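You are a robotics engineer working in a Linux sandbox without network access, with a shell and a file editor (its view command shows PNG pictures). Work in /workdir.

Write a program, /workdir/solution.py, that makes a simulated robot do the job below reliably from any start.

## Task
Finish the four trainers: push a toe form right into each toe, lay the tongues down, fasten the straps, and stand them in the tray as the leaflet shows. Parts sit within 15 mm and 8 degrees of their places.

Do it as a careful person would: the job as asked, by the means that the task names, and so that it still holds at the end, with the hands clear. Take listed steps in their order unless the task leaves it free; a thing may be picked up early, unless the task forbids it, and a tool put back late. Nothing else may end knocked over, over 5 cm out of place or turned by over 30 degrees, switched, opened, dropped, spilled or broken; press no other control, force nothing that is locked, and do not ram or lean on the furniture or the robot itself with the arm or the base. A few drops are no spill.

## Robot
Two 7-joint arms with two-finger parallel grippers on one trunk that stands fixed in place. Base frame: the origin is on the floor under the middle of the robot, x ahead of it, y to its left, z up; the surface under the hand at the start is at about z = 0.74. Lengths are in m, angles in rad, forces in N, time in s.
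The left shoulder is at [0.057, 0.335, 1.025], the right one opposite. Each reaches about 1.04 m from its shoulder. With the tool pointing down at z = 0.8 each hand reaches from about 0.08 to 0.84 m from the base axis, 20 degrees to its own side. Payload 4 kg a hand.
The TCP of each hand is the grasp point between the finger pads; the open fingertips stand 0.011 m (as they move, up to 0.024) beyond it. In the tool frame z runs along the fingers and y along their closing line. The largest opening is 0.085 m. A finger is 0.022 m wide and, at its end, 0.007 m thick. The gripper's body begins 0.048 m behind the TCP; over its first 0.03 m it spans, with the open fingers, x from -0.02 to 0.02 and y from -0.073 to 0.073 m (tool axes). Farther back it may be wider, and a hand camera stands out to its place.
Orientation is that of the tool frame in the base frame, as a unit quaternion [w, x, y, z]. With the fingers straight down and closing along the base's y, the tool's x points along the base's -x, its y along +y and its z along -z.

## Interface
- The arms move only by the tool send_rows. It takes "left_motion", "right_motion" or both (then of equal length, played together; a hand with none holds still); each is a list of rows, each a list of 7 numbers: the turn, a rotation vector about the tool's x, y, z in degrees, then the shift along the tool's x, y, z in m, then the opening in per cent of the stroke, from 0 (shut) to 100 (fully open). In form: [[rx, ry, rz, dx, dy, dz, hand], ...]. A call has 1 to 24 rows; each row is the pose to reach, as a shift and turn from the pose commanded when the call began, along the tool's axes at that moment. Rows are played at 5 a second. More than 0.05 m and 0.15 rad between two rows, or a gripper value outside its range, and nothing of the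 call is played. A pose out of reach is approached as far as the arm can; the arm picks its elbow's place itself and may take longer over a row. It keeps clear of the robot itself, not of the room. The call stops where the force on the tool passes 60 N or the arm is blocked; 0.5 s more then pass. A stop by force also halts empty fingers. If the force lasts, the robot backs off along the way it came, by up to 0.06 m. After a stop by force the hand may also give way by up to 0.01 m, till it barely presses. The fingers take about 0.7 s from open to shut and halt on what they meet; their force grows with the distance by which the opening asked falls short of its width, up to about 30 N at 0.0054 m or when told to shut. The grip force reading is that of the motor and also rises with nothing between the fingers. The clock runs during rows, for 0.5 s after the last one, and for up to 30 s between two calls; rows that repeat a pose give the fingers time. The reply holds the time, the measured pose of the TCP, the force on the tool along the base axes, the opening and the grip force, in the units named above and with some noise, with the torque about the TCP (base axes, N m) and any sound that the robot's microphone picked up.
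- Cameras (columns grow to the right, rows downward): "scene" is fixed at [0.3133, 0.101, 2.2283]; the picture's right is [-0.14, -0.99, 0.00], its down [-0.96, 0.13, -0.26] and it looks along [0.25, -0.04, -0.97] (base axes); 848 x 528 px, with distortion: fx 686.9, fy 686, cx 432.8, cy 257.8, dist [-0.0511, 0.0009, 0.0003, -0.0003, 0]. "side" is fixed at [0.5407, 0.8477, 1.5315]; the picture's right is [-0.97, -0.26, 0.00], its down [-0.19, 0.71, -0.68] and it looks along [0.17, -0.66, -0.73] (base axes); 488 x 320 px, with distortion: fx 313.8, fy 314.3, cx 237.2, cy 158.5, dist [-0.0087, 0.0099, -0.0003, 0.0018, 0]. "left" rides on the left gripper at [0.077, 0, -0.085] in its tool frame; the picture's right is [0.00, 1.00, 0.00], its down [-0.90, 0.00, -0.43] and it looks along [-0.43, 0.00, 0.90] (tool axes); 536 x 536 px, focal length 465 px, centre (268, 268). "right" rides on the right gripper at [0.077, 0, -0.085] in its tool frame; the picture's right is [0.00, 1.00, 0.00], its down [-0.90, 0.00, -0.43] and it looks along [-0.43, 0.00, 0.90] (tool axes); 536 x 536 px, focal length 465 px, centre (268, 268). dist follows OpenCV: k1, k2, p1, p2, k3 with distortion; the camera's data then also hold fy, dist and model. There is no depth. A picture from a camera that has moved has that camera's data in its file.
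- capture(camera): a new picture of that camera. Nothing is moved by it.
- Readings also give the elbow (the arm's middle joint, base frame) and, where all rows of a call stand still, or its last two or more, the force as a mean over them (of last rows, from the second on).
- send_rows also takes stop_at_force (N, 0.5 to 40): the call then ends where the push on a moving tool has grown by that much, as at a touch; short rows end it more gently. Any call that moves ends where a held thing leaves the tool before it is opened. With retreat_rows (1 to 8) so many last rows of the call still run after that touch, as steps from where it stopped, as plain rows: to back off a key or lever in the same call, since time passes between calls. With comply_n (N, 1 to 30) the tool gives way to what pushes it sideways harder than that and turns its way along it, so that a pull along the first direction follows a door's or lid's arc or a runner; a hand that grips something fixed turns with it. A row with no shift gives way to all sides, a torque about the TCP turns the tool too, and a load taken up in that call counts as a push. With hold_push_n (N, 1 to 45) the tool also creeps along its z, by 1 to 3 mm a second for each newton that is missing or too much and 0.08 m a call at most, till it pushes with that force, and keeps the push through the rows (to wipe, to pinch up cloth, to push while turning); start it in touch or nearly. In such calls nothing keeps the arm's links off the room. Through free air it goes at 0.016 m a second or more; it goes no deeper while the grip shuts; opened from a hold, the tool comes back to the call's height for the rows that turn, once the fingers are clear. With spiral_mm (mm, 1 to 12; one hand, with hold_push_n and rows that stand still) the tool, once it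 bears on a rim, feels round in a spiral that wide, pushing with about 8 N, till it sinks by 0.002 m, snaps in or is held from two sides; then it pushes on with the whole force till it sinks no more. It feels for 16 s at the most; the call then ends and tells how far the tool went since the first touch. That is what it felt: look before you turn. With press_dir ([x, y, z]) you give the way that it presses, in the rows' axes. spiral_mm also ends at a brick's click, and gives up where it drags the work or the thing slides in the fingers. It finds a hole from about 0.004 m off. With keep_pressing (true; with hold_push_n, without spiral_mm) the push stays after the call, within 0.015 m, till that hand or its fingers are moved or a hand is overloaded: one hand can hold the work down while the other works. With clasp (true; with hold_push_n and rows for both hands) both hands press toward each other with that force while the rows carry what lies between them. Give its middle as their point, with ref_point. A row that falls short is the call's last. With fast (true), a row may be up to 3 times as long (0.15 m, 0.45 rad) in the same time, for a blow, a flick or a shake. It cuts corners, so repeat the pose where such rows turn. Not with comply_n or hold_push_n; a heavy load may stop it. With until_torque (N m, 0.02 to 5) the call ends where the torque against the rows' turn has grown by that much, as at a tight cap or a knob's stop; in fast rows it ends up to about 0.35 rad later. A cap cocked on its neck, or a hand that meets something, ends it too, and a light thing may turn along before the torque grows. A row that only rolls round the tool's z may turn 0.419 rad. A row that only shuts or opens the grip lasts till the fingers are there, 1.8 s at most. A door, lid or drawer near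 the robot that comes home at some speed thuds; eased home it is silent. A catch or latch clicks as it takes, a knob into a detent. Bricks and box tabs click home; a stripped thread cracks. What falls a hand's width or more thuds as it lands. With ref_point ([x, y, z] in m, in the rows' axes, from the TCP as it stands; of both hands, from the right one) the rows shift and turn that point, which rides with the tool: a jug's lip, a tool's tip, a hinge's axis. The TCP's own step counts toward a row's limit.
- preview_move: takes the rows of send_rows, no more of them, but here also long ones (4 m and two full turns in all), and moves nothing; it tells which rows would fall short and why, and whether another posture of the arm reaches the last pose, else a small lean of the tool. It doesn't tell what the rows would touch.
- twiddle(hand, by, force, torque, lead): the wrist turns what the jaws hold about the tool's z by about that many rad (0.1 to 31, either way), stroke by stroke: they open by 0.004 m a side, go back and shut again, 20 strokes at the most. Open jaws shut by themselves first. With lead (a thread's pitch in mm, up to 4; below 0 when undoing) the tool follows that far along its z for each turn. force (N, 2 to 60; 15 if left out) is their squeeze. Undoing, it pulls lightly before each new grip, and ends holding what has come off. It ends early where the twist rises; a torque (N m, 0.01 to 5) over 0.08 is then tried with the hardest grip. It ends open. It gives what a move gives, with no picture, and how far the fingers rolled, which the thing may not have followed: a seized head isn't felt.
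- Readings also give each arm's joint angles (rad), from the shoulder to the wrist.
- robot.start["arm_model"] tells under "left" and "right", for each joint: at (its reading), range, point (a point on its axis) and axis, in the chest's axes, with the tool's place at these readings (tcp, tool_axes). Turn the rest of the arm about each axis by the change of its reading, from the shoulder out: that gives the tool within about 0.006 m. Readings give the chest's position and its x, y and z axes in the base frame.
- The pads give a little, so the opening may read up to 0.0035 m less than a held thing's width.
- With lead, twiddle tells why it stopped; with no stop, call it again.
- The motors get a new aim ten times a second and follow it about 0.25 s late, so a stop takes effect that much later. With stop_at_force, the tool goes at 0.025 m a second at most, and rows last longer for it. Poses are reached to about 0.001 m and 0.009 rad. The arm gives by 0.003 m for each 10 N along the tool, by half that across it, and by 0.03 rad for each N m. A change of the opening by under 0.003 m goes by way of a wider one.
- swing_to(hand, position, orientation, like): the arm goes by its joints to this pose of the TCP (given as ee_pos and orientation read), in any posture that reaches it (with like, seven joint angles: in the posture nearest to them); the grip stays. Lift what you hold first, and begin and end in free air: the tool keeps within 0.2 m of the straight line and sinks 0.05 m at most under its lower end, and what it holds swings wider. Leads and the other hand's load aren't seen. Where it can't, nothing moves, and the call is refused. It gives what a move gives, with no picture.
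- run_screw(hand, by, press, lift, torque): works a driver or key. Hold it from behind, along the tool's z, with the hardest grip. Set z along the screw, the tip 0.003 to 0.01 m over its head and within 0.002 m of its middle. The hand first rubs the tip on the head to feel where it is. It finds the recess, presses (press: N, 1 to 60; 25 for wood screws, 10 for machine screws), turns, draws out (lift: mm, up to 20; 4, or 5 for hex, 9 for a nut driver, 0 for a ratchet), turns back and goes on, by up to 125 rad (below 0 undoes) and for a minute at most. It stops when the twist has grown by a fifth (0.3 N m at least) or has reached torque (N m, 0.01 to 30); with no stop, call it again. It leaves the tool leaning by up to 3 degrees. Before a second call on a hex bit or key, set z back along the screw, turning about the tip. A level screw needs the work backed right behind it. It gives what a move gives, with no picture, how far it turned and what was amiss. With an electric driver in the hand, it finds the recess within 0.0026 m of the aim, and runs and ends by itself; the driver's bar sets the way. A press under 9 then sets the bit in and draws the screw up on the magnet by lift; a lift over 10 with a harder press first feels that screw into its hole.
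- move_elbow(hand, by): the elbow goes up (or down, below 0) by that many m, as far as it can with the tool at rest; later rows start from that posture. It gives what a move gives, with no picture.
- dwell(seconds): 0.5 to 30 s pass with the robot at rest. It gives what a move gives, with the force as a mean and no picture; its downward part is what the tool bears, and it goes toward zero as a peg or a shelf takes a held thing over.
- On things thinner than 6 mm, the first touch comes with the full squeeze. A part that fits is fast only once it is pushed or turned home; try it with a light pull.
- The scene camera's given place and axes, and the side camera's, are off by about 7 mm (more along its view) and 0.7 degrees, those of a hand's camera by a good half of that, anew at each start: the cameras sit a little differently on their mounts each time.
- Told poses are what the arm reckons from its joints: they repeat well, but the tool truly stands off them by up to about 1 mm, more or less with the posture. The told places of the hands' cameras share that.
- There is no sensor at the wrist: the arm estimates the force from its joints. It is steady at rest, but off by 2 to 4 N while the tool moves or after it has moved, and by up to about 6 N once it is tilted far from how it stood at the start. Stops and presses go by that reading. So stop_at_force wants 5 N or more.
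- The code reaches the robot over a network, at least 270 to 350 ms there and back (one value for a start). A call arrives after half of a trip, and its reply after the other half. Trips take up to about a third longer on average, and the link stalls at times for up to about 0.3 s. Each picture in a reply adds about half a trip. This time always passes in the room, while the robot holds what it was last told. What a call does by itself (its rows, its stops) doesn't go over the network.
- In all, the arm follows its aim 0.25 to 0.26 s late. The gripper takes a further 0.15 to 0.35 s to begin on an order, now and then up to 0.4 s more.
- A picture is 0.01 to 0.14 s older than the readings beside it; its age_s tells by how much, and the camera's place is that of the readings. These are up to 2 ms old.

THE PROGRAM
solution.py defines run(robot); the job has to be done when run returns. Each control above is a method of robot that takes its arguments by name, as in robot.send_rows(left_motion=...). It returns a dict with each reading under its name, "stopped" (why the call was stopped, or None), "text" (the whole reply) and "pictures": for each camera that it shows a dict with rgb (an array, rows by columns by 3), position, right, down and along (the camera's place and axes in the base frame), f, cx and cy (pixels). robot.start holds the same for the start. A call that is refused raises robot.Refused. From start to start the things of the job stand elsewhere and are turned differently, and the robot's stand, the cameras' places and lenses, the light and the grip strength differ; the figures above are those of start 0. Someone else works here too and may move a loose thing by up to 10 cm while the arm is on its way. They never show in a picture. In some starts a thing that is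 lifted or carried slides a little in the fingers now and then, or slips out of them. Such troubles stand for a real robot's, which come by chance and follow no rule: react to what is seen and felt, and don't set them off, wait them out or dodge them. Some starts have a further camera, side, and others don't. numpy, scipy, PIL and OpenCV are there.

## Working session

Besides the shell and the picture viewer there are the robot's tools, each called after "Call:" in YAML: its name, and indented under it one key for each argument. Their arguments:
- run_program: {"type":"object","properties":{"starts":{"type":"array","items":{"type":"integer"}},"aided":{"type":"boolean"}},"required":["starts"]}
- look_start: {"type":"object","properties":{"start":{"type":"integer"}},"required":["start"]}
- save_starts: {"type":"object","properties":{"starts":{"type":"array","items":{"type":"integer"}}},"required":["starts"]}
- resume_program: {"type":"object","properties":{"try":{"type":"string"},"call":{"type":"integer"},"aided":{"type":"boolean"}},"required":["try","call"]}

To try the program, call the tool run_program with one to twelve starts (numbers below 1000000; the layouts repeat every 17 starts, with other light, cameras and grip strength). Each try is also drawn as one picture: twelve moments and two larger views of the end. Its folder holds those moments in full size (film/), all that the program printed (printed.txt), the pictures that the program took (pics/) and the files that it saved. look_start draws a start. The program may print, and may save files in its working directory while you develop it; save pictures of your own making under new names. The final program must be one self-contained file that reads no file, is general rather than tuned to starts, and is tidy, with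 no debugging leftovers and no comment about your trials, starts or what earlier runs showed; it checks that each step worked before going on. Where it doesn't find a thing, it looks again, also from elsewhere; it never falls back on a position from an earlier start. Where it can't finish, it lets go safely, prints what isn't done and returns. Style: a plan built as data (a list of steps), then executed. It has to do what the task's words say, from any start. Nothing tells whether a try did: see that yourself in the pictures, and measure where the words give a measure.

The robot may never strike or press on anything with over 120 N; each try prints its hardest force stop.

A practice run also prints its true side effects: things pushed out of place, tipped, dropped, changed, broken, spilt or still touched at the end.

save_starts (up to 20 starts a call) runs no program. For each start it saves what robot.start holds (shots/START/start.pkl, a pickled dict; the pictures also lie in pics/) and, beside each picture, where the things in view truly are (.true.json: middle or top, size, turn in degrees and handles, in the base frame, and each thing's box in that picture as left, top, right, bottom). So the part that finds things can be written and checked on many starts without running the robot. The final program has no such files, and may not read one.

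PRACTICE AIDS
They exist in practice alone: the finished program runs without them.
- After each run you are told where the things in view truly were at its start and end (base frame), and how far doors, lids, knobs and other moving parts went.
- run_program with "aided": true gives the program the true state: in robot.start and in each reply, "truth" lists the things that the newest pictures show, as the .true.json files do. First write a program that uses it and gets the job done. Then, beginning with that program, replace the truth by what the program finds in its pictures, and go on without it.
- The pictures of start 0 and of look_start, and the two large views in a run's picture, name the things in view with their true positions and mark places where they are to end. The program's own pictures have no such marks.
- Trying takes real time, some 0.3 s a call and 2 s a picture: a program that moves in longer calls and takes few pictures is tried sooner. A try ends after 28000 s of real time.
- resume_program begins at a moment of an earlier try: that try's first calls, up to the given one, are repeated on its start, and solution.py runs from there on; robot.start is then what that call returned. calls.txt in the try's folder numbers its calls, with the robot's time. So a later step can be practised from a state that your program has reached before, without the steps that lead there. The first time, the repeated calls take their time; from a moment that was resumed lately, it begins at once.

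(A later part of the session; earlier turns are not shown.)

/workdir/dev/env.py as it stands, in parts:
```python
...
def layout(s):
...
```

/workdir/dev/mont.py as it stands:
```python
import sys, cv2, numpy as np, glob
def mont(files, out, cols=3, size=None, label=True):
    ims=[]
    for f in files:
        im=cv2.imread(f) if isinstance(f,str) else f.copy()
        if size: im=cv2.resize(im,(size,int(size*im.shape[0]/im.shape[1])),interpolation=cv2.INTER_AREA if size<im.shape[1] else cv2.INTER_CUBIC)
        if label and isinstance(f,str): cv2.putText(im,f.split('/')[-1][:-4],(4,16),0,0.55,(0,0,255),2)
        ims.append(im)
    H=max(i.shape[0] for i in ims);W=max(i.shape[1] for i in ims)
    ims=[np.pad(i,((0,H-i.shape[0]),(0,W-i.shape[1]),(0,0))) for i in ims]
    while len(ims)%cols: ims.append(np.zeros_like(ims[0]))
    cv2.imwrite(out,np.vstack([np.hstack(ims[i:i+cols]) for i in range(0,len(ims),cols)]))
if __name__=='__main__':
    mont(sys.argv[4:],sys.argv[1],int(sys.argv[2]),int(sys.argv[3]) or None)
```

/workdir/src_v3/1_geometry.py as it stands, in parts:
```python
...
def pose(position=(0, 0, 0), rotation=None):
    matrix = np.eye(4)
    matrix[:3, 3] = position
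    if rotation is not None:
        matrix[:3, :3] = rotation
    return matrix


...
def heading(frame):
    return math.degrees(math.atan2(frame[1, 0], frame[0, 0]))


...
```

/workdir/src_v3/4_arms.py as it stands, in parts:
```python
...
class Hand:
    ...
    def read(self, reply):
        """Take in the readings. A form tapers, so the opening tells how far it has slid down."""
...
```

```bash
cd /workdir && cat dev/log.py dev/x0.py dev/x1.py dev/s.py dev/ed.py dev/env.py; ls dev runs
```

```text
# ======================= development logging (not part of the solution) =======================
import pickle as _pk, copy as _cp, time as _tm, traceback as _tb, sys as _sys
class _Spy:
    def __init__(s, r): s.r = r; s.start = r.start; s.Refused = r.Refused; s.n = 0; s.t = 0; s.truth = []; s.prev = {}; s.worker = None; s.hold = (None,); s.setbacks = 0
    def __getattr__(s, name):
        f = getattr(s.r, name)
        def call(**kw):
            s.n += 1
            try: rep = f(**kw)
            except s.r.Refused as e:
                print(f'   #{s.n} REFUSED {name} {e}'); raise
            s.t = rep.get('t', s.t)
            if rep.get('truth'): s.truth = rep['truth']; s.watch()
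            odd = [l for l in rep['text'].split('\n') if l and not l.startswith(('left_', 'right_', 'chest', 't:', 'stops so')) and 'joints allow' not in l]
            if name != 'capture' and (odd or rep['stopped']):
                h = kw.get('hand') or ('left' if 'left_motion' in kw else 'right')
                print(f'   #{s.n} {name}', ' | '.join(odd)[:260], rep[h + '_contact_force'])
            if name != 'capture' and s.worker and s.truth and hasattr(s.worker, 'bench'):
                try: s.detail(name, kw, rep)
                except Exception as e: print('LOG', repr(e))
            if name == 'capture':
                w = s.worker; h = [h for h in w.hands if h.side == kw['camera']][0]
                stack = [f.name for f in _tb.extract_stack()][::-1]
                tag = '<'.join(n for n in stack[1:stack.index('run')] if n not in ('capture', 'picture', 'call', 'show', 'wrapper', '<listcomp>', '<genexpr>'))
                dump = lambda t: (type(t).__name__, dict(vars(t)))
                _pk.dump(dict(tag=tag, t=s.t, shot={k: v for k, v in rep['pictures'][h.side].items() if k != 'rgb'}, side=h.side, mount=h.mount, gap=h.gap, load=dump(h.load) if h.load else None, things=[dump(t) for t in w.bench.things()], truth=s.truth), open(f'cap_{s.n:03d}.pkl', 'wb'))
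            return rep
        return call
    def detail(s, name, kw, rep):
        side = kw.get('hand') or ('left' if 'left_motion' in kw else 'right'); h = [h for h in s.worker.hands if h.side == side][0]
        w, x, y, z = rep[side + '_orientation']; T = pose(rep[side + '_ee_pos'], Rotation.from_quat((x, y, z, w)).as_matrix())
        stack = [f for f in _tb.extract_stack() if hasattr(Worker, f.name)]
        out = f'#{s.n} t{s.t:.0f} {stack[-1].name}:{stack[-1].lineno} {side[0]} {np.round(T[:3,3],3)} g{1000*rep[side + "_finger_gap"]:.1f} F{rep[side + "_contact_force"]}'
        near = sorted((t for t in s.truth if 'yaw' in t and t['name'] != 'pair tray'), key=lambda t: math.dist(t['centre'], T[:3, 3]))
        if h.load:
            want = 'toe form' if isinstance(h.load, Form) else str(h.load); P = T @ h.load.pose
            t = [t for t in near if t['name'] == want]
            if t:
                t = t[0]; off = np.round(1000 * carry(inverse(P), t['centre']) - (0, 0, 20 if want == 'toe form' else 53)); tilt = t['tilt'] - math.degrees(math.acos(min(1, P[2, 2])))
                out += f' inhand {off} dtilt {tilt:.0f} dyaw {wrapped(t["yaw"] + 90 - heading(P)):.0f}'
                key = np.r_[off, tilt / 2]
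                if s.hold[0] is not h.load: s.hold = (h.load, np.zeros(4))
                if np.abs(key - s.hold[1]).max() > 4: print('      INHAND', out); s.hold = (h.load, key)
        shoe = [t for t in near if t['name'].endswith('trainer')]
        if shoe and math.dist(shoe[0]['centre'], T[:3, 3]) < 0.16:
            k = [k for k in s.worker.bench.shoes if str(k) == shoe[0]['name']]
            if k: out += ' | ' + s.about(k[0])
        open('detail.txt', 'a').write(out + '\n')
    def watch(s):
        k = 0
        for t in s.truth:
            if 'yaw' not in t: continue
            key = t['name']
            if key == 'toe form':
                key += str(k); k += 1
                if sum(u['name'] == 'toe form' for u in s.truth) < 4: continue
            p = np.array(t['centre']); q = s.prev.get(key); s.prev[key] = p
            if q is not None and np.linalg.norm(p - q) > 0.006 and q[2] < 0.80 and p[2] < 0.80 and not any(h.load and math.dist(h.pose[:3, 3], q) < 0.07 for h in s.worker.hands):
                print(f'      #{s.n} TRUE MOVE {key} {q} -> {p} yaw {t["yaw"]} tilt {t["tilt"]}')
    def about(s, thing):
        name = {'form': 'toe form', 'tray': 'pair tray'}.get(str(thing), str(thing))
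        out = f'{thing} ({thing.pose[0,3]:.3f},{thing.pose[1,3]:.3f},{heading(thing.pose):.0f})'
        ts = [t for t in s.truth if t['name'] == name]
        if not ts: return out
        t = min(ts, key=lambda t: math.dist(t['centre'][:2], thing.pose[:2, 3])); T = level(*t['centre'][:2], t['yaw'] + 90, 0.74)
        out += ' err(%.1f,%.1f,%.1f) z%.3f tilt%s' % (*(thing.pose[:2, 3] - T[:2, 3]) * 1000, wrapped(heading(thing.pose) - heading(T)), t['foot_top_z'][0], t['tilt'])
        if isinstance(thing, Shoe):
            out += ' T/S ' + str([k['now'] for part in ('tongue', 'strap') for k in s.truth if k['name'] == name[:-7] + part])
            for f in s.truth:
                if f['name'] == 'toe form' and math.dist(f['centre'], t['centre']) < 0.075:
                    out += f" form {np.round(carry(inverse(T), f['centre']) * 1000)} t{f['tilt']} y{wrapped(f['yaw'] - t['yaw']):.0f}"
        return out
def _wrap(name, spy):
    f = getattr(Worker, name)
    def show(a):
        if isinstance(a, Motion):
            R = a.legs[0].goals[-1]; g = a.purpose[0] if isinstance(a.purpose, tuple) else a.purpose
            return f'[{a.hand.side} cost {a.cost:.1f} at {np.round(R[:3,3],3)} yaw {heading(R):.0f} tilt {math.degrees(math.acos(-R[2,2])):.0f} roll {math.degrees(math.asin(R[2,1])):.0f}]'
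        return getattr(a, 'side', None) if isinstance(a, Hand) else getattr(a, '__name__', str(a))
    def wrapper(self, *a, **k):
        if name not in ('look_at', 'inspect'): print(f'#{spy.n} t{spy.t:.0f} {name}', *[show(x) for x in a if not isinstance(x, np.ndarray)])
        r = f(self, *a, **k)
        if name == 'look_at': print(f'  #{spy.n} saw', spy.about(a[0]))
        if name == 'inspect': print('       state', a[0].shortfall, a[0].skew, int(a[0].tongue_down), int(a[0].strapped))
        if name == 'recover':
            spy.setbacks = spy.setbacks + 1
            if spy.setbacks > 14: raise RuntimeError('too many setbacks')
        return r
    setattr(Worker, name, wrapper)
_run = run
def run(robot):
    spy = _Spy(robot); init = Worker.__init__
    def spied(self, r): spy.worker = self; init(self, r)
    Worker.__init__ = spied
    for n in ('look_at', 'inspect', 'pick_form', 'set_form_down', 'nudge_form', 'put_form_in', 'stroke', 'move_shoe', 'search', 'recover', 'read_label', 'right_shoe', 'right_form'):
        if hasattr(Worker, n): _wrap(n, spy)
    try: _run(spy)
    except Exception: print(_tb.format_exc())
    print('END', spy.n, 'calls', spy.t, 's; cpu', round(_tm.process_time()))
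    print('\n' * 2490)


# ================= experiment base =================
_ARM = {'left': {'at': [-0.57561, 0.56165, -1.17914, 1.59453, 0.52849, 1.34443, 2.47069], 'range': [[-3.05433, 3.05433], [-2.19911, 2.19911], [-3.05433, 3.05433], [0.03491, 2.53073], [-3.05433, 3.05433], [-2.04204, 2.04204], [-3.05433, 3.05433]], 'point': [[0.06, 0.33, -0.1284], [0.0571, 0.3345, 0.0], [0.1476, 0.4008, 0.1781], [0.2387, 0.4571, 0.3593], [0.395, 0.326, 0.3159], [0.4757, 0.2616, 0.2922], [0.4757, 0.2613, 0.1248]], 'axis': [[0.0, 0.0, -1.0], [-0.5444, 0.8388, 0.0], [0.4467, 0.2899, 0.8464], [0.4484, 0.7461, -0.4922], [0.7634, -0.6062, -0.2233], [0.6217, 0.7832, -0.0008], [0.0004, -0.0013, -1.0]], 'slides': [False, False, False, False, False, False, False], 'tcp': [0.4757, 0.2611, -0.0173], 'tool_axes': [[-1.0, 0.0001, -0.0004], [0.0001, 1.0, -0.0013], [0.0004, -0.0013, -1.0]]}, 'right': {'at': [-0.02723, 0.55519, -0.70023, 1.28439, 0.34872, 1.42087, 2.49146], 'range': [[-3.05433, 3.05433], [-2.19911, 2.19911], [-3.05433, 3.05433], [0.03491, 2.53073], [-3.05433, 3.05433], [-2.04204, 2.04204], [-3.05433, 3.05433]], 'point': [[0.06, -0.33, -0.1284], [0.0599, -0.3354, 0.0], [0.1705, -0.3448, 0.1788], [0.278, -0.3428, 0.3597], [0.4391, -0.2134, 0.3314], [0.5225, -0.1501, 0.3158], [0.5226, -0.1494, 0.1484]], 'axis': [[0.0, 0.0, 1.0], [0.0272, 0.9996, 0.0], [-0.5269, 0.0143, -0.8498], [-0.5266, 0.7793, 0.3396], [-0.7888, -0.5969, 0.1466], [-0.6032, 0.7976, 0.0018], [-0.0012, -0.0031, 1.0]], 'slides': [False, False, False, False, False, False, False], 'tcp': [0.5228, -0.149, 0.0063], 'tool_axes': [[-1.0, 0.0027, -0.0012], [0.0027, 1.0, 0.0031], [0.0012, 0.0031, -1.0]]}}
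np.set_printoptions(precision=1, suppress=True, linewidth=200)
import traceback as _tb
class Spy:
    def __init__(s, r):
        s.r = r; s.start = dict(r.start); s.start.setdefault('arm_model', _ARM); s.Refused = r.Refused; s.n = 0; s.truth = s.start.get('truth', []); s.rep = s.start
    def __getattr__(s, name):
        f = getattr(s.r, name)
        def call(**kw):
            s.n += 1; rep = f(**kw)
            if name != 'capture': s.rep = rep
            if rep.get('truth'): s.truth = rep['truth']
            if rep['stopped']: print('   #%d STOP' % s.n, str(rep['stopped'])[:70])
            return rep
        return call
    def named(s, name): return [t for t in s.truth if t['name'] == name]
    def frame(s, t): return level(*t['centre'][:2], t['yaw'] + 90, 0.74)
    def form_near(s, p): return min(s.named('toe form'), key=lambda t: math.dist(t['centre'], p))
    def part(s, shoe, name):
        t = s.named(shoe[:-7] + name); return t[0]['now'] if t else -99
    def state(s, shoe, T0, hand):
        t = s.named(shoe)[0]; T = s.frame(t); f = s.form_near(np.array(t['centre']) + (0, 0, 0.03))
        return 'shoe d%s y%.0f t%d | form %s t%d y%.0f | col %.0f %.0f str %.0f ton %.0f | F%s g%.1f' % (carry(inverse(T0), t['centre'])[:2].round(3) * 1000, wrapped(heading(T) - heading(T0)), t['tilt'],
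            (carry(inverse(T), f['centre']) * 1000).round(), f['tilt'], wrapped(f['yaw'] + 90 - heading(T)), s.part(shoe, 'inner collar'), s.part(shoe, 'outer collar'), s.part(shoe, 'strap'), s.part(shoe, 'tongue'), s.rep[hand.side + '_contact_force'], hand.gap * 1000)
def truth_worker(spy):
    W = Worker(spy); B = W.bench; spy.capture(camera='scene'); refresh(W, spy); return W
def refresh(W, spy):
    B = W.bench; P = lambda t: level(*t['centre'][:2], t['yaw'] + 90, t['foot_top_z'][0])
    for t in spy.truth:
        if t['name'].endswith('trainer'):
            old = [s for s in B.shoes if str(s) == t['name']]
            if old: old[0].pose = P(t)
            else: B.shoes.append(Shoe(P(t), t['name'].split()[0], 1 if 'right' in t['name'] else -1))
    B.forms = [Form(P(t)) for t in spy.named('toe form') if t['foot_top_z'][0] < 0.75]
    if spy.named('pair tray'): B.tray = Tray(P(spy.named('pair tray')[0]))
    B.table = Table(0.486 if B.tray.pose[0, 3] < 0.675 else 0.536, -0.482, 0.782)
def run(robot):
    spy = Spy(robot)
    try: experiment(spy)
    except Exception: print(_tb.format_exc())
    print('\n' * 2490)
def experiment(spy):
    W = truth_worker(spy); B = W.bench; hand = W.hands[0]
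    home = level(0.68, 0.04, -20, 0.745)
    def true():
        t = spy.form_near(home[:3, 3]); return level(*t['centre'][:2], t['yaw'] + 90, 0.745), t
    def inhand(tool):
        _, t = true(); P = hand.pose @ inverse(tool)
        return '%s t%d y%.0f g%.1f' % (','.join('%.0f' % v for v in 1000 * carry(inverse(P), t['centre']) - (0, 0, 20)), t['tilt'], wrapped(t['yaw'] + 90 - heading(P)), hand.gap * 1000)
    F, _ = true(); form = min(B.forms, key=lambda f: math.dist(f.pose[:3, 3], F[:3, 3]))
    W.begin(W.best(picks, form, LEAD_GRIPS, hands=[hand]), '')
    def trial(name, x, pitch, z, squeeze=0, touch=False):
        F, t = true()
        if t['tilt'] > 15: print('upset'); return
        tool = shifted(waist_grip(0, x, pitch).tool, z=(z - 2.5) / 1000); T = F @ tool
        hand.set_gap(0.066); hand.move([shifted(T, z=0.04)]); hand.move([shifted(T, z=0.001)], 0.008); hand.move([T] * 2, 0.002)
        f0 = spy.rep['left_contact_force'][2]
        hand.set_gap(squeeze / 1000); a = 'g%.1f F%.1f>%.1f' % (hand.gap * 1000, f0, spy.rep['left_contact_force'][2])
        hand.move([shifted(T, z=0.035)], 0.008); b = inhand(tool)
        if hand.gap > 0.04 and true()[1]['foot_top_z'][0] > 0.75:
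            H = home @ tool
            hand.move([shifted(T, z=0.06), shifted(T, z=0.035), shifted(T, x=0.03, z=0.04), shifted(H, z=0.04), shifted(H, z=0.04)], 0.03); c = inhand(tool)
            slid = carry(inverse(hand.pose @ inverse(tool)), true()[1]['centre'])[2] - 0.02
            hand.move([shifted(H, z=-max(slid, -0.02) + 0.001)], 0.008)
        else: c = 'LOST'
        print(name, f'x{x} p{pitch} z{z} s{squeeze}:', a, '|', b, '|', c)
        hand.set_gap(0.07); hand.move([shifted(hand.asked_pose, z=0.05)])
    for x, pitch, z, s in ((2, 30, 2.5, 0), (2, 50, 2.5, 0), (8, 50, 2.5, 0), (-3, 50, 2.5, 0), (-7, 30, 2.5, 0), (2, 40, 2.5, 0), (14, 45, 2.5, 0),
                           (2, 50, 15, 0), (-7, 50, 15, 0), (2, 50, 15, 45), (-7, 50, 15, 45), (-7, 50, 2.5, 45), (2, 50, 2.5, 45),
                           (-7, 50, 0, 0), (-7, 50, -1.5, 0), (2, 50, -3, 0), (4, 0, -1.5, 0), (4, 20, -1.5, 0), (-7, 50, -1.5, 56), (-7, 50, 2.5, 56)):
        trial('w', x, pitch, z, s)
"""s.py RUN [start ...] : one compact line per try"""
import sys,re,glob
run=sys.argv[1]; want=sys.argv[2:]
for d in sorted(glob.glob(f'/workdir/runs/{run}_start*')):
    s=d.split('_start')[1]
    if want and s not in want: continue
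    o=[]; last=None; act=None
    for l in open(d+'/printed.txt'):
        l=l.rstrip()
        if not l.strip(' .'): continue
        m=re.match(r'#(\d+) t\d+ (\w+) ?(.*)',l)
        if m:
            n,fn,rest=m.groups()
            k={'pick_form':'P','set_form_down':'D','nudge_form':'N','search':'?','recover':None,'read_label':None,'move_shoe':'M','right_form':'RF','right_shoe':'RS'}.get(fn,fn)
            if fn=='put_form_in': k='\n  #'+n+' I:'+''.join(w[0] for w in rest.split()[:2])
            if fn=='stroke': k={'heel_strokes':'H','form_pushes':'U','form_presses':'S','tongue_strokes':'T','strap_strokes':'St'}.get(rest.split()[3],rest.split()[3])
            if fn=='move_shoe': k='M'+''.join(w[0] for w in rest.split()[:2])
            if fn=='search': k='?'+''.join(w[0] for w in rest.split()[:2])
            if k: o.append(k); act=fn if fn!='search' else act
            if k in('T','St'): act=None
            continue
        m=re.match(r'  #(\d+) saw (\w)\w+ (\w)\w+ trainer.* form \[(.*?)\] (t\d+ y-?\d+)',l)
        if m:
            st='('+','.join(x.rstrip('.') for x in m.group(4).split())+' '+m.group(5)+')'
            if act in('pick_form','stroke','put_form_in'): o.append(st if st!=last else '='); last=st; act=None; show=True
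            else: show=False
            continue
        if l.startswith('  #') and 'saw' in l: show=False; continue
        if l.startswith('       state'):
            if show and o[-1]!='=': o[-1]+='s'+'/'.join(x.replace('.0','') for x in l.split()[1:3])
            continue
        if 'TRUE MOVE' in l:
            continue
        if 'INHAND' in l: o.append('~'); continue
        m=re.match(r'   #(\d+) (\w+) (.*)',l)
        if m:
            t=m.group(3); k='t' if 'as much as was asked' in t else 'LEFT' if 'left the' in t or 'leaves' in t else 'reach' if 'out of reach' in t else 'thud' if 'thud' in t else 'click' if 'click' in t else m.group(2)[:3]+':'+t[:40]
            if k!='click': o.append(k+('#'+m.group(1) if k!='t' else ''))
            continue
        if l.startswith('not done'): o.append('ND'); continue
        if l.startswith('END'): o.append('\n  '+l); continue
        if l.startswith(('  File','    ','Traceback')): continue
        o.append('['+l.split(': ')[-1].replace(' trainer','').replace('the ','').replace('is not where it was','moved').replace('found no way to','noway').replace('is nowhere to be seen','unseen').replace('has no proper hold','nohold')[:48]+']')
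    out=' '.join(o)
    out=re.sub(r'( \S+(?: \S+){0,9}?)\1{2,}',lambda m:m.group(1)+'...x%d'%(len(m.group(0))//len(m.group(1))),out)
    print('==',s,out)
def sub(p,a,b,cnt=1):
    p='/workdir/'+p; s=open(p).read(); assert a in s,(p,a); open(p,'w').write(s.replace(a,b,cnt))
def between(p,a,b,new):
    p='/workdir/'+p; s=open(p).read(); i=s.index(a); j=s.index(b,i) if b else len(s); open(p,'w').write(s[:i]+new+s[j:])
G,SH,V,A,PL,M,B,W,PN=['src/%s.py'%n for n in '1_geometry 2_shapes 3_vision 4_arms 5_planner 6_motions 7_bench 8_worker 9_plan'.split()]
"""loads the parts in src/ as one module namespace, for offline tests"""
import glob,sys,pickle,json,time
sys.path.insert(0,'/workdir/dev')
exec(compile(''.join(open(f).read() for f in sorted(glob.glob('/workdir/src/*.py'))),'solution','exec'))
from mont import mont
np.set_printoptions(precision=3,suppress=True,linewidth=220)
def true_pose(t): return level(t['centre'][0],t['centre'][1],t['yaw']+90,t['foot_top_z'][0])
def overlay(P,rgb,things):
    im=rgb[:,:,::-1].copy()
    for t in things:
        if t is None: continue
        c=P.draw(t); c[c==1]=0
        e=(c!=np.roll(c,1,0))|(c!=np.roll(c,1,1)); im[e]=(0,0,255)
    return im
class FakeRobot:
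    class Refused(Exception): pass
    def __init__(s,start): s.start=start
def layout(s):
    T={}
    for f in sorted(glob.glob(f'/workdir/shots/{s}/pics/*.true.json')):
        j=json.load(open(f)); j=j['things'] if isinstance(j,dict) and 'things' in j else j
        for t in j:
            if 'yaw' in t: T[(t['name'],round(t['centre'][0],2),round(t['centre'][1],2))]=t
    T=list(T.values())
    shoes=[Shoe(true_pose(t),t['name'].split()[0],1 if 'right' in t['name'] else -1) for t in T if t['name'].endswith('trainer')]
    forms=[Form(true_pose(t)) for t in T if t['name']=='toe form']
    tray=[Tray(true_pose(t)) for t in T if 'tray' in t['name']][0]
    R=FakeRobot(pickle.load(open(f'/workdir/shots/{s}/start.pkl','rb')))
    return R,shoes,forms,tray,Table(0.486 if tray.pose[0,3]<0.675 else 0.536,-0.482,0.782)
def caps(run):
    """the captures of a run: dicts with rgb filled in, keyed by call number"""
    fs=sorted(glob.glob(f'/workdir/runs/{run}/cap_*.pkl'),key=lambda f:int(f.split('_')[-1][:-4]))
    ps=sorted((p for p in glob.glob(f'/workdir/runs/{run}/pics/*.png') if '/000_' not in p),key=lambda p:int(p.split('/')[-1].split('_')[0]))
    out={}
    for f,p in zip(fs,ps):
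        d=pickle.load(open(f,'rb')); [v.pop('filled',0) for k,v in d['things']]; d['png']=p; out[int(f.split('_')[-1][:-4])]=d
    assert len(fs)==len(ps),(len(fs),len(ps))
    return out
def rgb_of(d): return cv2.imread(d['png'])[:,:,::-1].copy()
def pic_of(d): return Picture(dict(d['shot'],rgb=rgb_of(d)),d['mount'],d['gap'])
def worker_at(run,n):
    d=caps(run)[n]; s=int(run.split('start')[1])%17
    R,shoes,forms,tray,table=layout(s); W=Worker(R); B=W.bench; B.table=table
    for k,v in d['things']:
        t=globals()[k](**v)
        if k=='Shoe': B.shoes.append(t)
        elif k=='Form': B.forms.append(t)
        elif k=='Tray': B.tray=t
        else: B.leaflet=t
    return W,B,d
def desc(t): return f'{t} ({t.pose[0,3]:.3f},{t.pose[1,3]:.3f},{t.pose[2,3]:.3f},{heading(t.pose):.0f})'
dev:
build.sh
cal.py
d.sh
e1.py
e2.py
e3.py
e4.py
e5.py
e6.py
e7.py
ed.py
env.py
geo.py
inhand.py
last.sh
lay.py
leaflets.pkl
lib0.py
log.py
mont.py
mounts8.pkl
p.sh
picks.py
planall.sh
plantest.py
s.py
show.py
t_glance.py
t_inspect.py
views9.pkl
x0.py
x1.py
x2.py
x3.py
xs.sh

runs:
002_start0
003_start0
004_start9
005_start5
006_start5
007_start5
008_start10
008_start12
008_start21
008_start24
008_start32
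008_start40
009_start1
009_start12
009_start6
009_start7
010_start7
011_start7
012_start12
013_start12
014_start12
015_start12
016_start12
017_start1
017_start12
018_start1
018_start12
019_start100
019_start101
019_start102
019_start104
019_start105
019_start107
019_start111
019_start12
020_start104
020_start105
021_start104
021_start105
022_start105
023_start105
024_start105
025_start105
026_start102
026_start105
026_start120
026_start121
026_start122
026_start123
026_start124
026_start125
026_start126
026_start127
027_start121
```

View /workdir/start0/pics/000_scene.png

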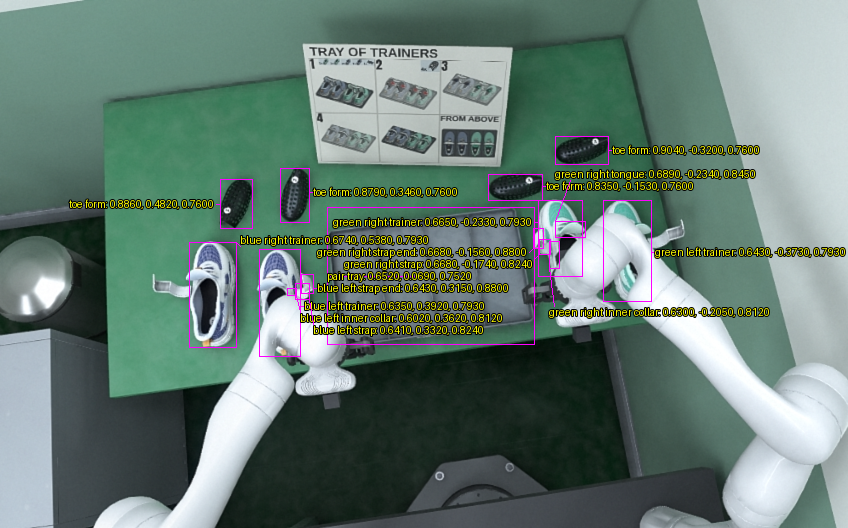

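```bash
cd /workdir && python3 dev/s.py 026 120 122 125 126 127 105 | cut -c1-700; grep -v '^\s*$' runs/027_start121/printed.txt | head -30
```

```text
== 105 
  #39 I:br P D t ?f P D REF:swing_to it found no way there; nothing #72 P LEFT#99 (-0,-1,75 t44 y-1)s18/-3 S t (-1,-1,74 t43 y-1)s19/-4 S t (-1,-2,56 t6 y-3)s52/-3 H (29,-1,42 t1 y-1)s22/-1 S (50,-2,43 t1 y0)s3/-1 
  #146 I:bl N P LEFT#177 (-2,0,77 t48 y0)s20/0 S t (-1,0,76 t48 y0)s20/0 S t (-1,0,76 t47 y0)s21/0 S t (-1,0,76 t47 y-1)s21/0 S t (-1,1,75 t46 y-1)s17/0 S t (0,1,75 t45 y-1)s17/0 S t (0,1,74 t43 y-1)s22/0 ND 
  #240 I:gr P D P LEFT#275 (-1,-1,77 t48 y0)s24/0 S t (-2,-1,76 t47 y0)s24/0 S t = U t (19,-2,42 t2 y-1)s31/-1 U (51,1,43 t1 y-1)s2/0 
  #323 I:gl N N P D t P LEFT#383 (-1,1,77 t48 y-1)s24/3 S t (-1,1,76 t47 y-1)s25/2 U t (-0,1,73 t42 y-1)s17/1 S t (1,1,72 t39 y-1)s23/1 S t (-10,2,57 t18 y1)s51/4 H (25,2,42 t1 y-1)s25/2 U (51,-2,43 t1 y0)s0/-2 T ND T T St ND St St t...x7 ND ND Mgr Mbr [noway move blue right]...x7 ND ND 
  END 650 calls 1614.6 s; cpu 75
== 120 Mbr 
  #32 I:br P [form moved] 
  #42 I:br N P (-13,-1,58 t19 y0)s54/-3 H (-12,-2,58 t18 y0)s53/-3 H (-9,-1,57 t17 y0)s51/-3 H (-8,-2,57 t17 y-1)s51/-4 H (-7,-2,56 t17 y-1)s47/-3 Mbr ~ H [blue right moved] (-7,-5,49 t16 y4)s56/-12 ND 
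  #144 I:bl N...x7 P D P (-11,1,58 t19 y0)s51/1 H (-10,1,57 t17 y0)s52/1 H (-9,2,57 t17 y1)s50/1 H (-8,1,56 t17 y1)s47/1 H (6,3,52 t13 y1)s37/2 U (50,0,43 t1 y0)s2/0 
  #328 I:gr P D t P (-20,-7,51 t19 y-4)sinf/0 H (15,-4,42 t2 y-9)s35/1 U (50,4,43 t1 y-6)s1/7 U (50,2,43 t1 y-4)s2/4 
  #401 I:gl [got no toe form into hand] 
  #425 I:gl [got no toe form into hand] 
  #449 I:gl [got no toe form into hand] 
  #473 I:gl [got no toe form into hand] 
  #497 I:gl [got no toe form into hand] 
  #521 I:gl [got no toe form into hand] 
  #545 I:gl [got no toe form into hand] ND ND (50,0,43 t1 y0)s2/0 T T ND ND St St ND ND Mgr ND Mbl 
  END 663 calls 1553.0 s; cpu 200
== 122 
  #39 I:br P D t ?f P D P LEFT#96 (-2,-1,55 t15 y1)s44/-3 U (43,-2,43 t0 y-1)s9/-1 S [blue right moved] = S (49,-1,43 t1 y-1)s2/0 
  #134 I:bl N P LEFT#165 (-4,2,55 t16 y1)s45/3 H (22,2,42 t2 y0)s29/2 U (51,-0,43 t1 y1)s2/0 
  #193 I:gr P D t P LEFT#228 (-1,-1,76 t48 y0)s25/0 U t (-3,-2,55 t16 y0)s44/-2 U (50,-1,43 t1 y-1)s2/-1 
  #255 I:gl N P D P LEFT#302 (-3,1,78 t50 y0)s25/2 U t (-1,1,76 t47 y-1)s16/1 S t (-1,1,76 t46 y-1)s17/1 S t (5,5,47 t10 y-3)s43/8 U (50,0,43 t1 y2)s2/-1 T...x4 St St t St...x6 Mgl Mgr [noway move green right]...x7 ND Mbr Mbl t 
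  END 600 calls 1462.2 s; cpu 66
== 125 Mbr 
  #32 I:br [noway reach into blue right] 
  #34 I:br N [form moved] Mbr 
  #58 I:br N P D t ?f ?f [lost sight of form] ?f 
  #107 I:br ?f ?f [lost sight of form] ?f 
  #127 I:br ?f ?f [lost sight of form] ?f 
  #147 I:br ?f ?f [lost sight of form] ?f 
  #167 I:br ?f ?f [lost sight of form] ?f ND 
  #189 I:bl ?f ?f [lost sight of form] ?f 
  #209 I:bl ?f ?f [lost sight of form] ?f 
  #229 I:bl ?f ?f [lost sight of form] ?f 
  #251 I:bl ?f ?f [lost sight of form] ?f 
  #273 I:bl ?f ?f [lost sight of form] ?f 
  #295 I:bl ?f ?f [lost sight of form] ?f 
  #317 I:bl P D P LEFT#354 (-3,1,77 t49 y1)sNone/0 ND 
  #363 I:gr N ?f ?f [lost sight of form] ?f 
  #407 I:gr ?f ?f [lost sight of form] [lost sight of form] [During handling of above exception, another exce] [too many setbacks] 
  END 424 calls 1037.7 s; cpu 281
== 126 
  #21 I:br P t ~ D t P (-12,-1,58 t20 y-1)s52/0 H [blue right moved] =...x6 ND 
  #101 I:bl N N P D P LEFT#170 (-2,2,75 t45 y3)s22/2 S t (-2,2,75 t44 y4)s22/3 S t (-1,1,74 t43 y2)s22/2 S t (0,0,74 t42 y-1)s17/0 S t (-5,2,57 t8 y-1)s56/3 H [blue left moved] = H (27,2,42 t1 y-5)s23/5 ND 
  #230 I:gr N P D P D REF:swing_to it found no way there; nothing #271 t P LEFT#298 (-0,-1,75 t46 y-1)s26/-1 U (52,1,43 t1 y0)s1/1 
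  #316 I:gl [got no toe form into hand] 
  #340 I:gl [got no toe form into hand] 
  #364 I:gl [got no toe form into hand] 
  #388 I:gl [got no toe form into hand] 
  #412 I:gl [got no toe form into hand] 
  #436 I:gl [got no toe form into hand] 
  #460 I:gl [got no toe form into hand] ND...x3 = T ND...x3 St ND Mgr [noway move green right] [noway move green right] [During handling of above exception, another exce] [too many setbacks] 
  END 515 calls 1548.6 s; cpu 506
== 127 
  #19 I:br P D P D ~ t P ~ D P LEFT#90 (-2,0,77 t47 y3)s23/-4 S t (-7,-4,57 t9 y0)s59/-4 H (22,-2,42 t2 y-4)s29/0 U (51,2,43 t1 y-2)s0/3 
  #126 I:bl N P D P D REF:swing_to it found no way there; nothing #167 P t [form did not go into blue left] D 
  #202 I:bl P LEFT#221 (-1,1,54 t14 y1)s44/0 U (-1,2,54 t15 y1)s42/1 U (-0,2,54 t15 y1)s42/2 U (41,3,43 t0 y0)s9/2 S (48,1,43 t1 y0)s3/1 
  #276 I:gr P LEFT#295 (-1,-1,76 t47 y0)s24/-1 S t (-1,-1,76 t47 y-1)s25/-1 U (51,1,43 t1 y0)s2/0 
  #322 I:gl N...x4 P LEFT#389 (-1,0,77 t48 y0)s25/-4 U t (0,1,73 t41 y-1)s22/-3 S t (1,1,72 t39 y-1)s24/-3 S [green left moved] = S (40,2,43 t0 y0)s12/3 S (50,0,43 t1 y0)s2/1 T...x4 St [blue right moved]...x7 ND St...x3 Mgl Mgr ND Mbl [blue left moved]...x6 [blue left moved] [During handling of above exception, another exce] [too many setbacks] 
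  END 693 calls 1600.4 s; cpu 64
w x2 p30 z2.5 s0: g54.1 F0.4>5.1 | 1,0,-15 t0 y0 g47.9 | 0,1,-15 t1 y-0 g47.9
   #19 STOP stopped in row 5 (left hand): the held thing left the tool; the comman
w x2 p50 z2.5 s0: g54.5 F1.2>2.8 | 1,0,-32 t0 y-0 g0.0 | LOST
   #27 STOP stopped in row 5 (left hand): the held thing left the tool; the comman
w x8 p50 z2.5 s0: g54.8 F1.0>4.1 | 1,6,-29 t0 y0 g0.0 | LOST
   #35 STOP stopped in row 5 (left hand): the held thing left the tool; the comman
w x-3 p50 z2.5 s0: g56.4 F7.8>9.0 | 4,8,-32 t0 y1 g0.0 | LOST
w x-7 p30 z2.5 s0: g56.1 F5.8>7.3 | 2,-0,-16 t0 y-0 g47.5 | 2,-0,-16 t0 y-0 g47.5
   #54 STOP stopped in row 4 (left hand): the held thing left the tool; the comman
w x2 p40 z2.5 s0: g57.1 F1.9>5.7 | 2,1,-16 t2 y1 g46.9 | -4,1,-31 t0 y-4 g0.0
w x14 p45 z2.5 s0: g53.5 F-0.2>5.1 | 1,-0,-14 t0 y0 g47.9 | 1,0,-15 t0 y0 g47.9
w x2 p50 z15 s0: g47.9 F0.2>3.7 | 1,0,-3 t0 y0 g47.9 | 1,0,-3 t0 y0 g47.9
w x-7 p50 z15 s0: g47.9 F-0.1>3.5 | 1,-0,-4 t0 y0 g47.5 | 1,0,-4 t0 y0 g47.2
w x2 p50 z15 s45: g49.2 F0.8>1.4 | 0,0,0 t0 y0 g49.2 | 1,-0,-0 t0 y0 g49.2
w x-7 p50 z15 s45: g49.5 F0.0>0.8 | 1,0,1 t0 y0 g49.5 | 1,0,-0 t0 y0 g49.5
   #113 STOP stopped in row 5 (left hand): the held thing left the tool; the comman
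w x-7 p50 z2.5 s45: g55.4 F0.9>3.1 | -10,0,-34 t0 y0 g43.9 | LOST
w x2 p50 z2.5 s45: g55.4 F-1.1>2.2 | 1,1,-16 t0 y-0 g47.2 | 1,1,-16 t0 y-0 g47.2
w x-7 p50 z0 s0: g58.1 F2.9>-0.7 | 1,1,0 t0 y-0 g58.1 | 2,1,0 t0 y-0 g58.1
   #142 STOP stopped in row 5 (left hand): the held thing left the tool; the comman
w x-7 p50 z-1.5 s0: g58.1 F4.5>5.7 | 1,-0,-2 t0 y-0 g58.1 | -16,-4,-37 t0 y-1 g13.9
   #151 STOP stopped in row 5 (left hand): the held thing left the tool; the comman
w x2 p50 z-3 s0: g56.8 F4.2>9.8 | 1,3,-36 t0 y4 g0.0 | LOST
w x4 p0 z-1.5 s0: g57.1 F1.4>2.8 | -0,0,-1 t0 y-0 g57.1 | -0,0,-2 t1 y-0 g57.1
w x4 p20 z-1.5 s0: g56.1 F0.2>4.1 | -1,-0,-18 t1 y-0 g47.9 | -1,-0,-19 t1 y-0 g47.9
   #180 STOP stopped in row 4 (left hand): the held thing left the tool; the comman
w x-7 p50 z-1.5 s56: g58.1 F2.6>2.9 | 1,0,-2 t0 y-0 g58.1 | -9,-2,-36 t0 y1 g56.4
w x-7 p50 z2.5 s56: g56.8 F0.7>0.3 | 2,-1,-35 t0 y1 g56.4 | LOST
```

```bash
cd /workdir && cat dev/lay.py | head -20; cat > /tmp/lay2.py <<'E'
exec(open('/workdir/dev/env.py').read())
for s in range(17):
    R,shoes,forms,tray,table=layout(s)
    print(s,'tray(%.2f,%.2f)'%tuple(tray.pose[:2,3]),' '.join('%s%s(%.2f,%.2f,%d)'%(k.colour[0],'lr'[k.side>0],*k.pose[:2,3],heading(k.pose)) for k in sorted(shoes,key=lambda k:-k.pose[1,3])),'|',' '.join('(%.2f,%.2f,%d)'%(*k.pose[:2,3],heading(k.pose)) for k in sorted(forms,key=lambda k:-k.pose[1,3])))
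E
python3 /tmp/lay2.py; cat dev/planall.sh; cat dev/plantest.py
```

```text
import sys; sys.path.insert(0,'/workdir/dev')
from env import *
ims=[]
def drawlay(B_things,title,extra=()):
    S=420; im=np.full((int(0.62*S),int(1.30*S),3),255,np.uint8)
    px=lambda p:(int((0.8-p[1])*S),int((1.08-p[0])*S))
    for t in B_things:
        col=(200,0,0) if getattr(t,'colour','')=='blue' else (0,160,0) if getattr(t,'colour','')=='green' else (0,0,0) if isinstance(t,Form) else (150,150,150)
        for p in t.cloud(): cv2.circle(im,px(p),1,col,-1)
        if isinstance(t,Form): cv2.circle(im,px(carry(t.pose,mm(-31,0,0))),4,(255,255,255),-1)
    cv2.line(im,px((0,-0.5)),px((1.1,-0.5)),(0,0,255)); cv2.putText(im,title,(5,20),0,0.7,(0,0,255),2); cv2.rectangle(im,(0,0),(im.shape[1]-1,im.shape[0]-1),(0,0,0))
    return im
if __name__=='__main__':
    for s in range(17):
        R,shoes,forms,tray,table=layout(s)
        print(s,' '.join(f'({f.pose[0,3]:.3f},{f.pose[1,3]:.3f},{heading(f.pose):.0f})' for f in sorted(forms,key=lambda f:-f.pose[1,3])),'|',' '.join(f'{str(f)[0]}{str(f).split()[1][0]}({f.pose[0,3]:.2f},{f.pose[1,3]:.2f},{heading(f.pose):.0f})' for f in sorted(shoes,key=lambda f:-f.pose[1,3])))
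        ims.append(drawlay(shoes+forms+[tray],str(s)))
    ims+=[np.zeros_like(ims[0])]
    cv2.imwrite('v/lay.png',np.vstack([np.hstack(ims[i:i+3]) for i in range(0,18,3)]))
0 tray(0.65,0.07) br(0.67,0.54,-3) bl(0.64,0.39,4) gr(0.67,-0.23,0) gl(0.64,-0.37,1) | (0.89,0.48,-22) (0.88,0.35,162) (0.83,-0.15,88) (0.90,-0.32,94)
1 tray(0.70,0.09) br(0.71,0.56,41) bl(0.72,0.37,0) gr(0.69,-0.19,4) gl(0.68,-0.36,12) | (0.90,0.51,61) (0.91,0.25,-88) (0.89,-0.14,90) (1.01,-0.32,14)
2 tray(0.65,0.09) br(0.65,0.55,-20) bl(0.66,0.39,3) gr(0.64,-0.21,-7) gl(0.66,-0.38,22) | (0.85,0.58,3) (0.84,0.33,-91) (0.85,-0.16,87) (0.97,-0.26,2)
3 tray(0.66,0.08) br(0.63,0.58,17) bl(0.65,0.40,4) gr(0.64,-0.20,-4) gl(0.64,-0.36,-7) | (0.97,0.45,-137) (0.89,0.30,-79) (0.85,-0.19,89) (0.89,-0.34,-143)
4 tray(0.69,0.08) br(0.69,0.58,55) bl(0.70,0.37,2) gr(0.69,-0.22,2) gl(0.72,-0.33,2) | (1.00,0.51,29) (0.88,0.32,-93) (0.89,-0.22,86) (0.94,-0.39,-151)
5 tray(0.71,0.08) br(0.68,0.49,-1) bl(0.70,0.36,4) gr(0.69,-0.22,-6) gl(0.70,-0.38,-21) | (0.98,0.52,12) (0.89,0.30,-89) (0.88,-0.20,86) (0.91,-0.36,-123)
6 tray(0.71,0.09) br(0.71,0.53,13) bl(0.70,0.36,0) gr(0.68,-0.20,-5) gl(0.69,-0.33,-4) | (0.91,0.49,-91) (0.89,0.30,-91) (0.90,-0.19,-11) (0.97,-0.32,82)
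7 tray(0.70,0.08) br(0.70,0.49,0) bl(0.71,0.37,4) gr(0.71,-0.23,1) gl(0.67,-0.35,1) | (1.00,0.40,14) (0.88,0.37,-89) (0.96,-0.19,5) (0.89,-0.35,113)
8 tray(0.72,0.08) br(0.67,0.54,41) bl(0.68,0.37,-1) gr(0.68,-0.20,-2) gl(0.70,-0.36,23) | (0.89,0.49,-167) (0.95,0.35,-96) (0.90,-0.12,88) (0.96,-0.36,-11)
9 tray(0.64,0.07) br(0.64,0.61,66) bl(0.66,0.36,-3) gr(0.65,-0.21,4) gl(0.65,-0.35,-14) | (0.90,0.55,170) (0.84,0.32,-93) (0.85,-0.15,94) (0.84,-0.38,87)
10 tray(0.71,0.08) br(0.69,0.56,86) bl(0.70,0.37,-2) gr(0.70,-0.23,-3) gl(0.70,-0.37,10) | (0.93,0.51,-158) (0.90,0.36,-88) (0.89,-0.19,93) (0.95,-0.30,178)
11 tray(0.65,0.07) br(0.64,0.50,-7) bl(0.65,0.36,2) gr(0.65,-0.23,-5) gl(0.64,-0.37,-7) | (0.87,0.50,-91) (0.84,0.29,-78) (0.85,-0.21,103) (0.89,-0.39,-91)
12 tray(0.65,0.08) br(0.66,0.54,9) bl(0.63,0.38,1) gr(0.66,-0.24,-1) gl(0.67,-0.42,28) | (0.90,0.48,-175) (0.84,0.29,-91) (0.88,-0.18,-85) (0.85,-0.36,-96)
13 tray(0.72,0.08) br(0.68,0.52,6) bl(0.71,0.37,5) gr(0.70,-0.22,-2) gl(0.67,-0.34,0) | (0.91,0.51,-159) (0.89,0.36,-91) (0.98,-0.21,-178) (0.88,-0.36,-115)
14 tray(0.65,0.07) br(0.67,0.54,10) bl(0.66,0.38,0) gr(0.65,-0.21,-2) gl(0.66,-0.38,29) | (0.94,0.51,138) (0.83,0.36,-88) (0.85,-0.12,87) (0.85,-0.33,79)
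15 tray(0.64,0.07) br(0.64,0.49,-2) bl(0.65,0.37,6) gr(0.65,-0.22,-6) gl(0.64,-0.40,0) | (0.96,0.52,-160) (0.92,0.38,174) (0.90,-0.21,-35) (0.90,-0.38,-48)
16 tray(0.69,0.07) br(0.68,0.55,34) bl(0.68,0.37,3) gr(0.71,-0.24,2) gl(0.69,-0.38,12) | (0.95,0.55,-29) (0.88,0.31,-99) (0.94,-0.19,71) (0.98,-0.39,-136)
#!/bin/bash
cd /workdir; export OMP_NUM_THREADS=1 OPENBLAS_NUM_THREADS=1
echo ${@:-$(seq 0 16)} | tr ' ' '\n' | xargs -P2 -I{} sh -c 'python3 dev/plantest.py {} 2>&1 | tail -1' | sort -n
import sys; sys.path.insert(0,'/workdir/dev')
from env import *
c=lambda m: ' - ' if m is None else f'{m.hand.side[0]}{m.cost:.1f}'
for s in map(int,sys.argv[1:]):
    R,shoes,forms,tray,table=layout(s); W=Worker(R); B=W.bench; B.table,B.shoes,B.forms,B.tray=table,shoes,forms,tray
    B.leaflet=Leaflet(pickle.load(open('/workdir/dev/leaflets.pkl','rb'))[s]); B.leaflet.pose[0,3]=max(B.leaflet.pose[0,3],0.915)
    o=[]; t0=time.time()
    W.look_at=lambda t:None
    def pick(f,m): o.append('P'+c(m)); B.forms.remove(f)
    def down(m): o.append('D'+c(m)); B.forms.append(Form(m.purpose))
    def nudge(f,m): o.append('N'+c(m)+f'({apart(f.pose,m.purpose)[1]:.0f})'); f.pose=m.purpose
    def mv(sh,m): o.append('M'+c(m)+f'[{m.purpose[0].width*1000:.0f},{apart(sh.pose,m.purpose[1])[0]*1000:.0f},h{(m.legs[3].goals[0][2,3]-m.legs[1].goals[0][2,3])*1000:.0f}]'); sh.pose=m.purpose[1]
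    W.pick_form,W.set_form_down,W.nudge_form,W.move_shoe=pick,down,nudge,mv
    plan=make_plan(W)
    for st in plan[:4]:
      try:
        W.make_room(st.shoe); W.fetch_form(W.best(insertions,st.shoe,NOMINAL_HOLD).hand,[g for g in LEAD_GRIPS if W.best(insertions,st.shoe,Form(inverse(g.tool)))]); o.append('|')
      except Setback as e: o.append('FAIL '+str(e)+str([desc(f) for f in B.forms]))
    t1=time.time()
    for sh in shoes: sh.shortfall=0; sh.tongue_down=sh.strapped=True
    for st in plan[-4:]:
        while not W.stands_in_bay(st.shoe): W.put_in_tray(st.shoe)
    print(s,' '.join(o),f'{t1-t0:.0f}s {time.time()-t1:.0f}s',flush=True)
```

```bash
cd /workdir && cat dev/t_glance.py dev/t_inspect.py dev/show.py; cat /tmp/l.py; cat dev/p.sh dev/d.sh
```

```text
import sys; sys.path.insert(0,'/workdir/dev')
from env import *
rng=np.random.default_rng(0)
ims=[]
for run in sys.argv[1:]:
    for n,d in caps(run).items():
        if not d['tag'].startswith('glance'): continue
        P=pic_of(d); things=[globals()[k](**v) for k,v in d['things']]
        loose=[t for t in things if isinstance(t,(Shoe,Form))]
        kind=Form if ('pick_form' in d['tag'].split('<')[1] or 'nudge' in d['tag']) else Shoe
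        th=min((t for t in loose if isinstance(t,kind)),key=lambda t:math.dist(t.pose[:2,3],P.tool[:2,3]))
        held=[Form(P.tool@d['load'][1]['pose'])] if d['load'] else []
        mask=P.besides([t for t in loose if t is not th]+held)
        f=fit(th,[(P,mask)],0.004)[1]
        o=f"{run[9:]} {n:3d} {d['tag'].split('<')[1][:9]:9s} {d['tag'].split('<')[2][:6]:6s} iv{P.in_view(th,mask):.2f} L{likeness(th,P,mask):.2f} d{apart(f.pose,th.pose)[0]*1000:.0f},{apart(f.pose,th.pose)[1]:.0f} |"
        for off in (0.012,0.03,0.08):
            a=rng.uniform(0,6.28); t2=replace(th,pose=shifted(th.pose,off*math.cos(a),off*math.sin(a))); f=fit(t2,[(P,mask)],0.004)[1]
            o+=f" L{likeness(t2,P,mask):.2f} d{apart(f.pose,t2.pose)[0]*1000:.0f}"
        print(o); ims.append(cv2.resize(overlay(P,rgb_of(d),[th]),(268,268),interpolation=cv2.INTER_AREA)); cv2.putText(ims[-1],str(n),(5,20),0,0.7,(0,0,255),2)
ims=ims[:30]; ims+=[np.zeros_like(ims[0])]*(-len(ims)%6)
cv2.imwrite('/workdir/v/show.png',np.vstack([np.hstack(ims[i:i+6]) for i in range(0,len(ims),6)]))
import sys; sys.path.insert(0,'/workdir/dev')
import env
from env import *
env.DEBUG=True
seen=set()
for run in sys.argv[1:]:
    for n,d in caps(run).items():
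        if not d['tag'].startswith('look_at') or d['load'] or 'fetch' in d['tag']: continue
        cam=tool_of(d['shot'])@d['mount']
        if not 0.36<cam[2,3]-0.74<0.46: continue
        things=[globals()[k](**v) for k,v in d['things']]
        loose=[t for t in things if isinstance(t,(Shoe,Form))]
        aimed=cam[:3,3]+cam[:3,2]*0.34
        th=min((t for t in loose if isinstance(t,Shoe)),key=lambda t:math.dist(t.pose[:2,3],aimed[:2]))
        name=str(th); T=[t for t in d['truth'] if t['name']==name]
        if not T: continue
        TP=true_pose(T[0]); ts=[round(k['now']) for part in('tongue','strap') for k in d['truth'] if k['name']==name[:-7]+part]
        f=[tuple((carry(inverse(TP),f['centre'])*1000).round()[[0,2]].tolist()) for f in d['truth'] if f['name']=='toe form' and math.dist(f['centre'],T[0]['centre'])<0.075]
        key=(run,name,tuple(t//20 for t in ts),tuple(round(x[0]/5) for x in f))
        if key in seen: continue
        seen.add(key); P=pic_of(d)
        th.pose=TP; th=fit(th,[(P,P.besides([t for t in loose if t is not th]))],0.004)[1]
        print(run[9:],n,name[:7],ts,f,end=' | '); a=closures(P,th); b=None if a[0] else form_shortfall(P,th); print(int(a[0]),int(a[1]),b)
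import sys; sys.path.insert(0,'/workdir/dev')
from env import *
# show.py cols size run:n,n,n run:n ...
ims=[]
for a in sys.argv[3:]:
    run,ns=a.split(':'); C=caps(run)
    for n in ns.split(','):
        im=cv2.imread(C[int(n)]['png']); cv2.putText(im,f'{run[4:]} #{n}',(5,20),0,0.7,(0,0,255),2); ims.append(cv2.resize(im,(int(sys.argv[2]),)*2,interpolation=cv2.INTER_AREA))
c=int(sys.argv[1]); ims+=[np.zeros_like(ims[0])]*(-len(ims)%c)
cv2.imwrite('/workdir/v/show.png',np.vstack([np.hstack(ims[i:i+c]) for i in range(0,len(ims),c)]))
import sys; sys.path.insert(0,'/workdir/dev')
from env import *
for run in sys.argv[1:]:
    C=caps(run)
    print(run,' '.join(f"{n}:{d['tag'].split('<')[0][:6]}" + ('' if d['tag'].count('<')<1 else '/'+d['tag'].split('<')[1][:5]) for n,d in C.items()))
#!/bin/bash
# p.sh run [from] [to]
cut -c1-400 /workdir/runs/$1/printed.txt | sed 's/the force on the tool changed by as much as was asked; the commanded pose now lies on the row.s line, as far along as the tool got/TOUCH/; s/; the commanded pose is now the measured one//; s/ trainer//g; s/send_rows stopped in //; s/ z0.740 tilt0//' | grep -v '^ *\.*$' | sed -z 's/\n *state/ =/g' | sed -n "${2:-1},${3:-\$}p" | cut -c1-200
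#!/bin/bash
# d.sh run from to : detail lines
awk -v a=$2 -v b=$3 '{n=substr($1,2)+0; if(n>=a&&n<=b) print}' /workdir/runs/$1/detail.txt | sed -E 's/ trainer \([^)]*\)//; s/ z0.740 tilt0//; s/ +/ /g; s/\. / /g; s/\.\]/]/g'
```

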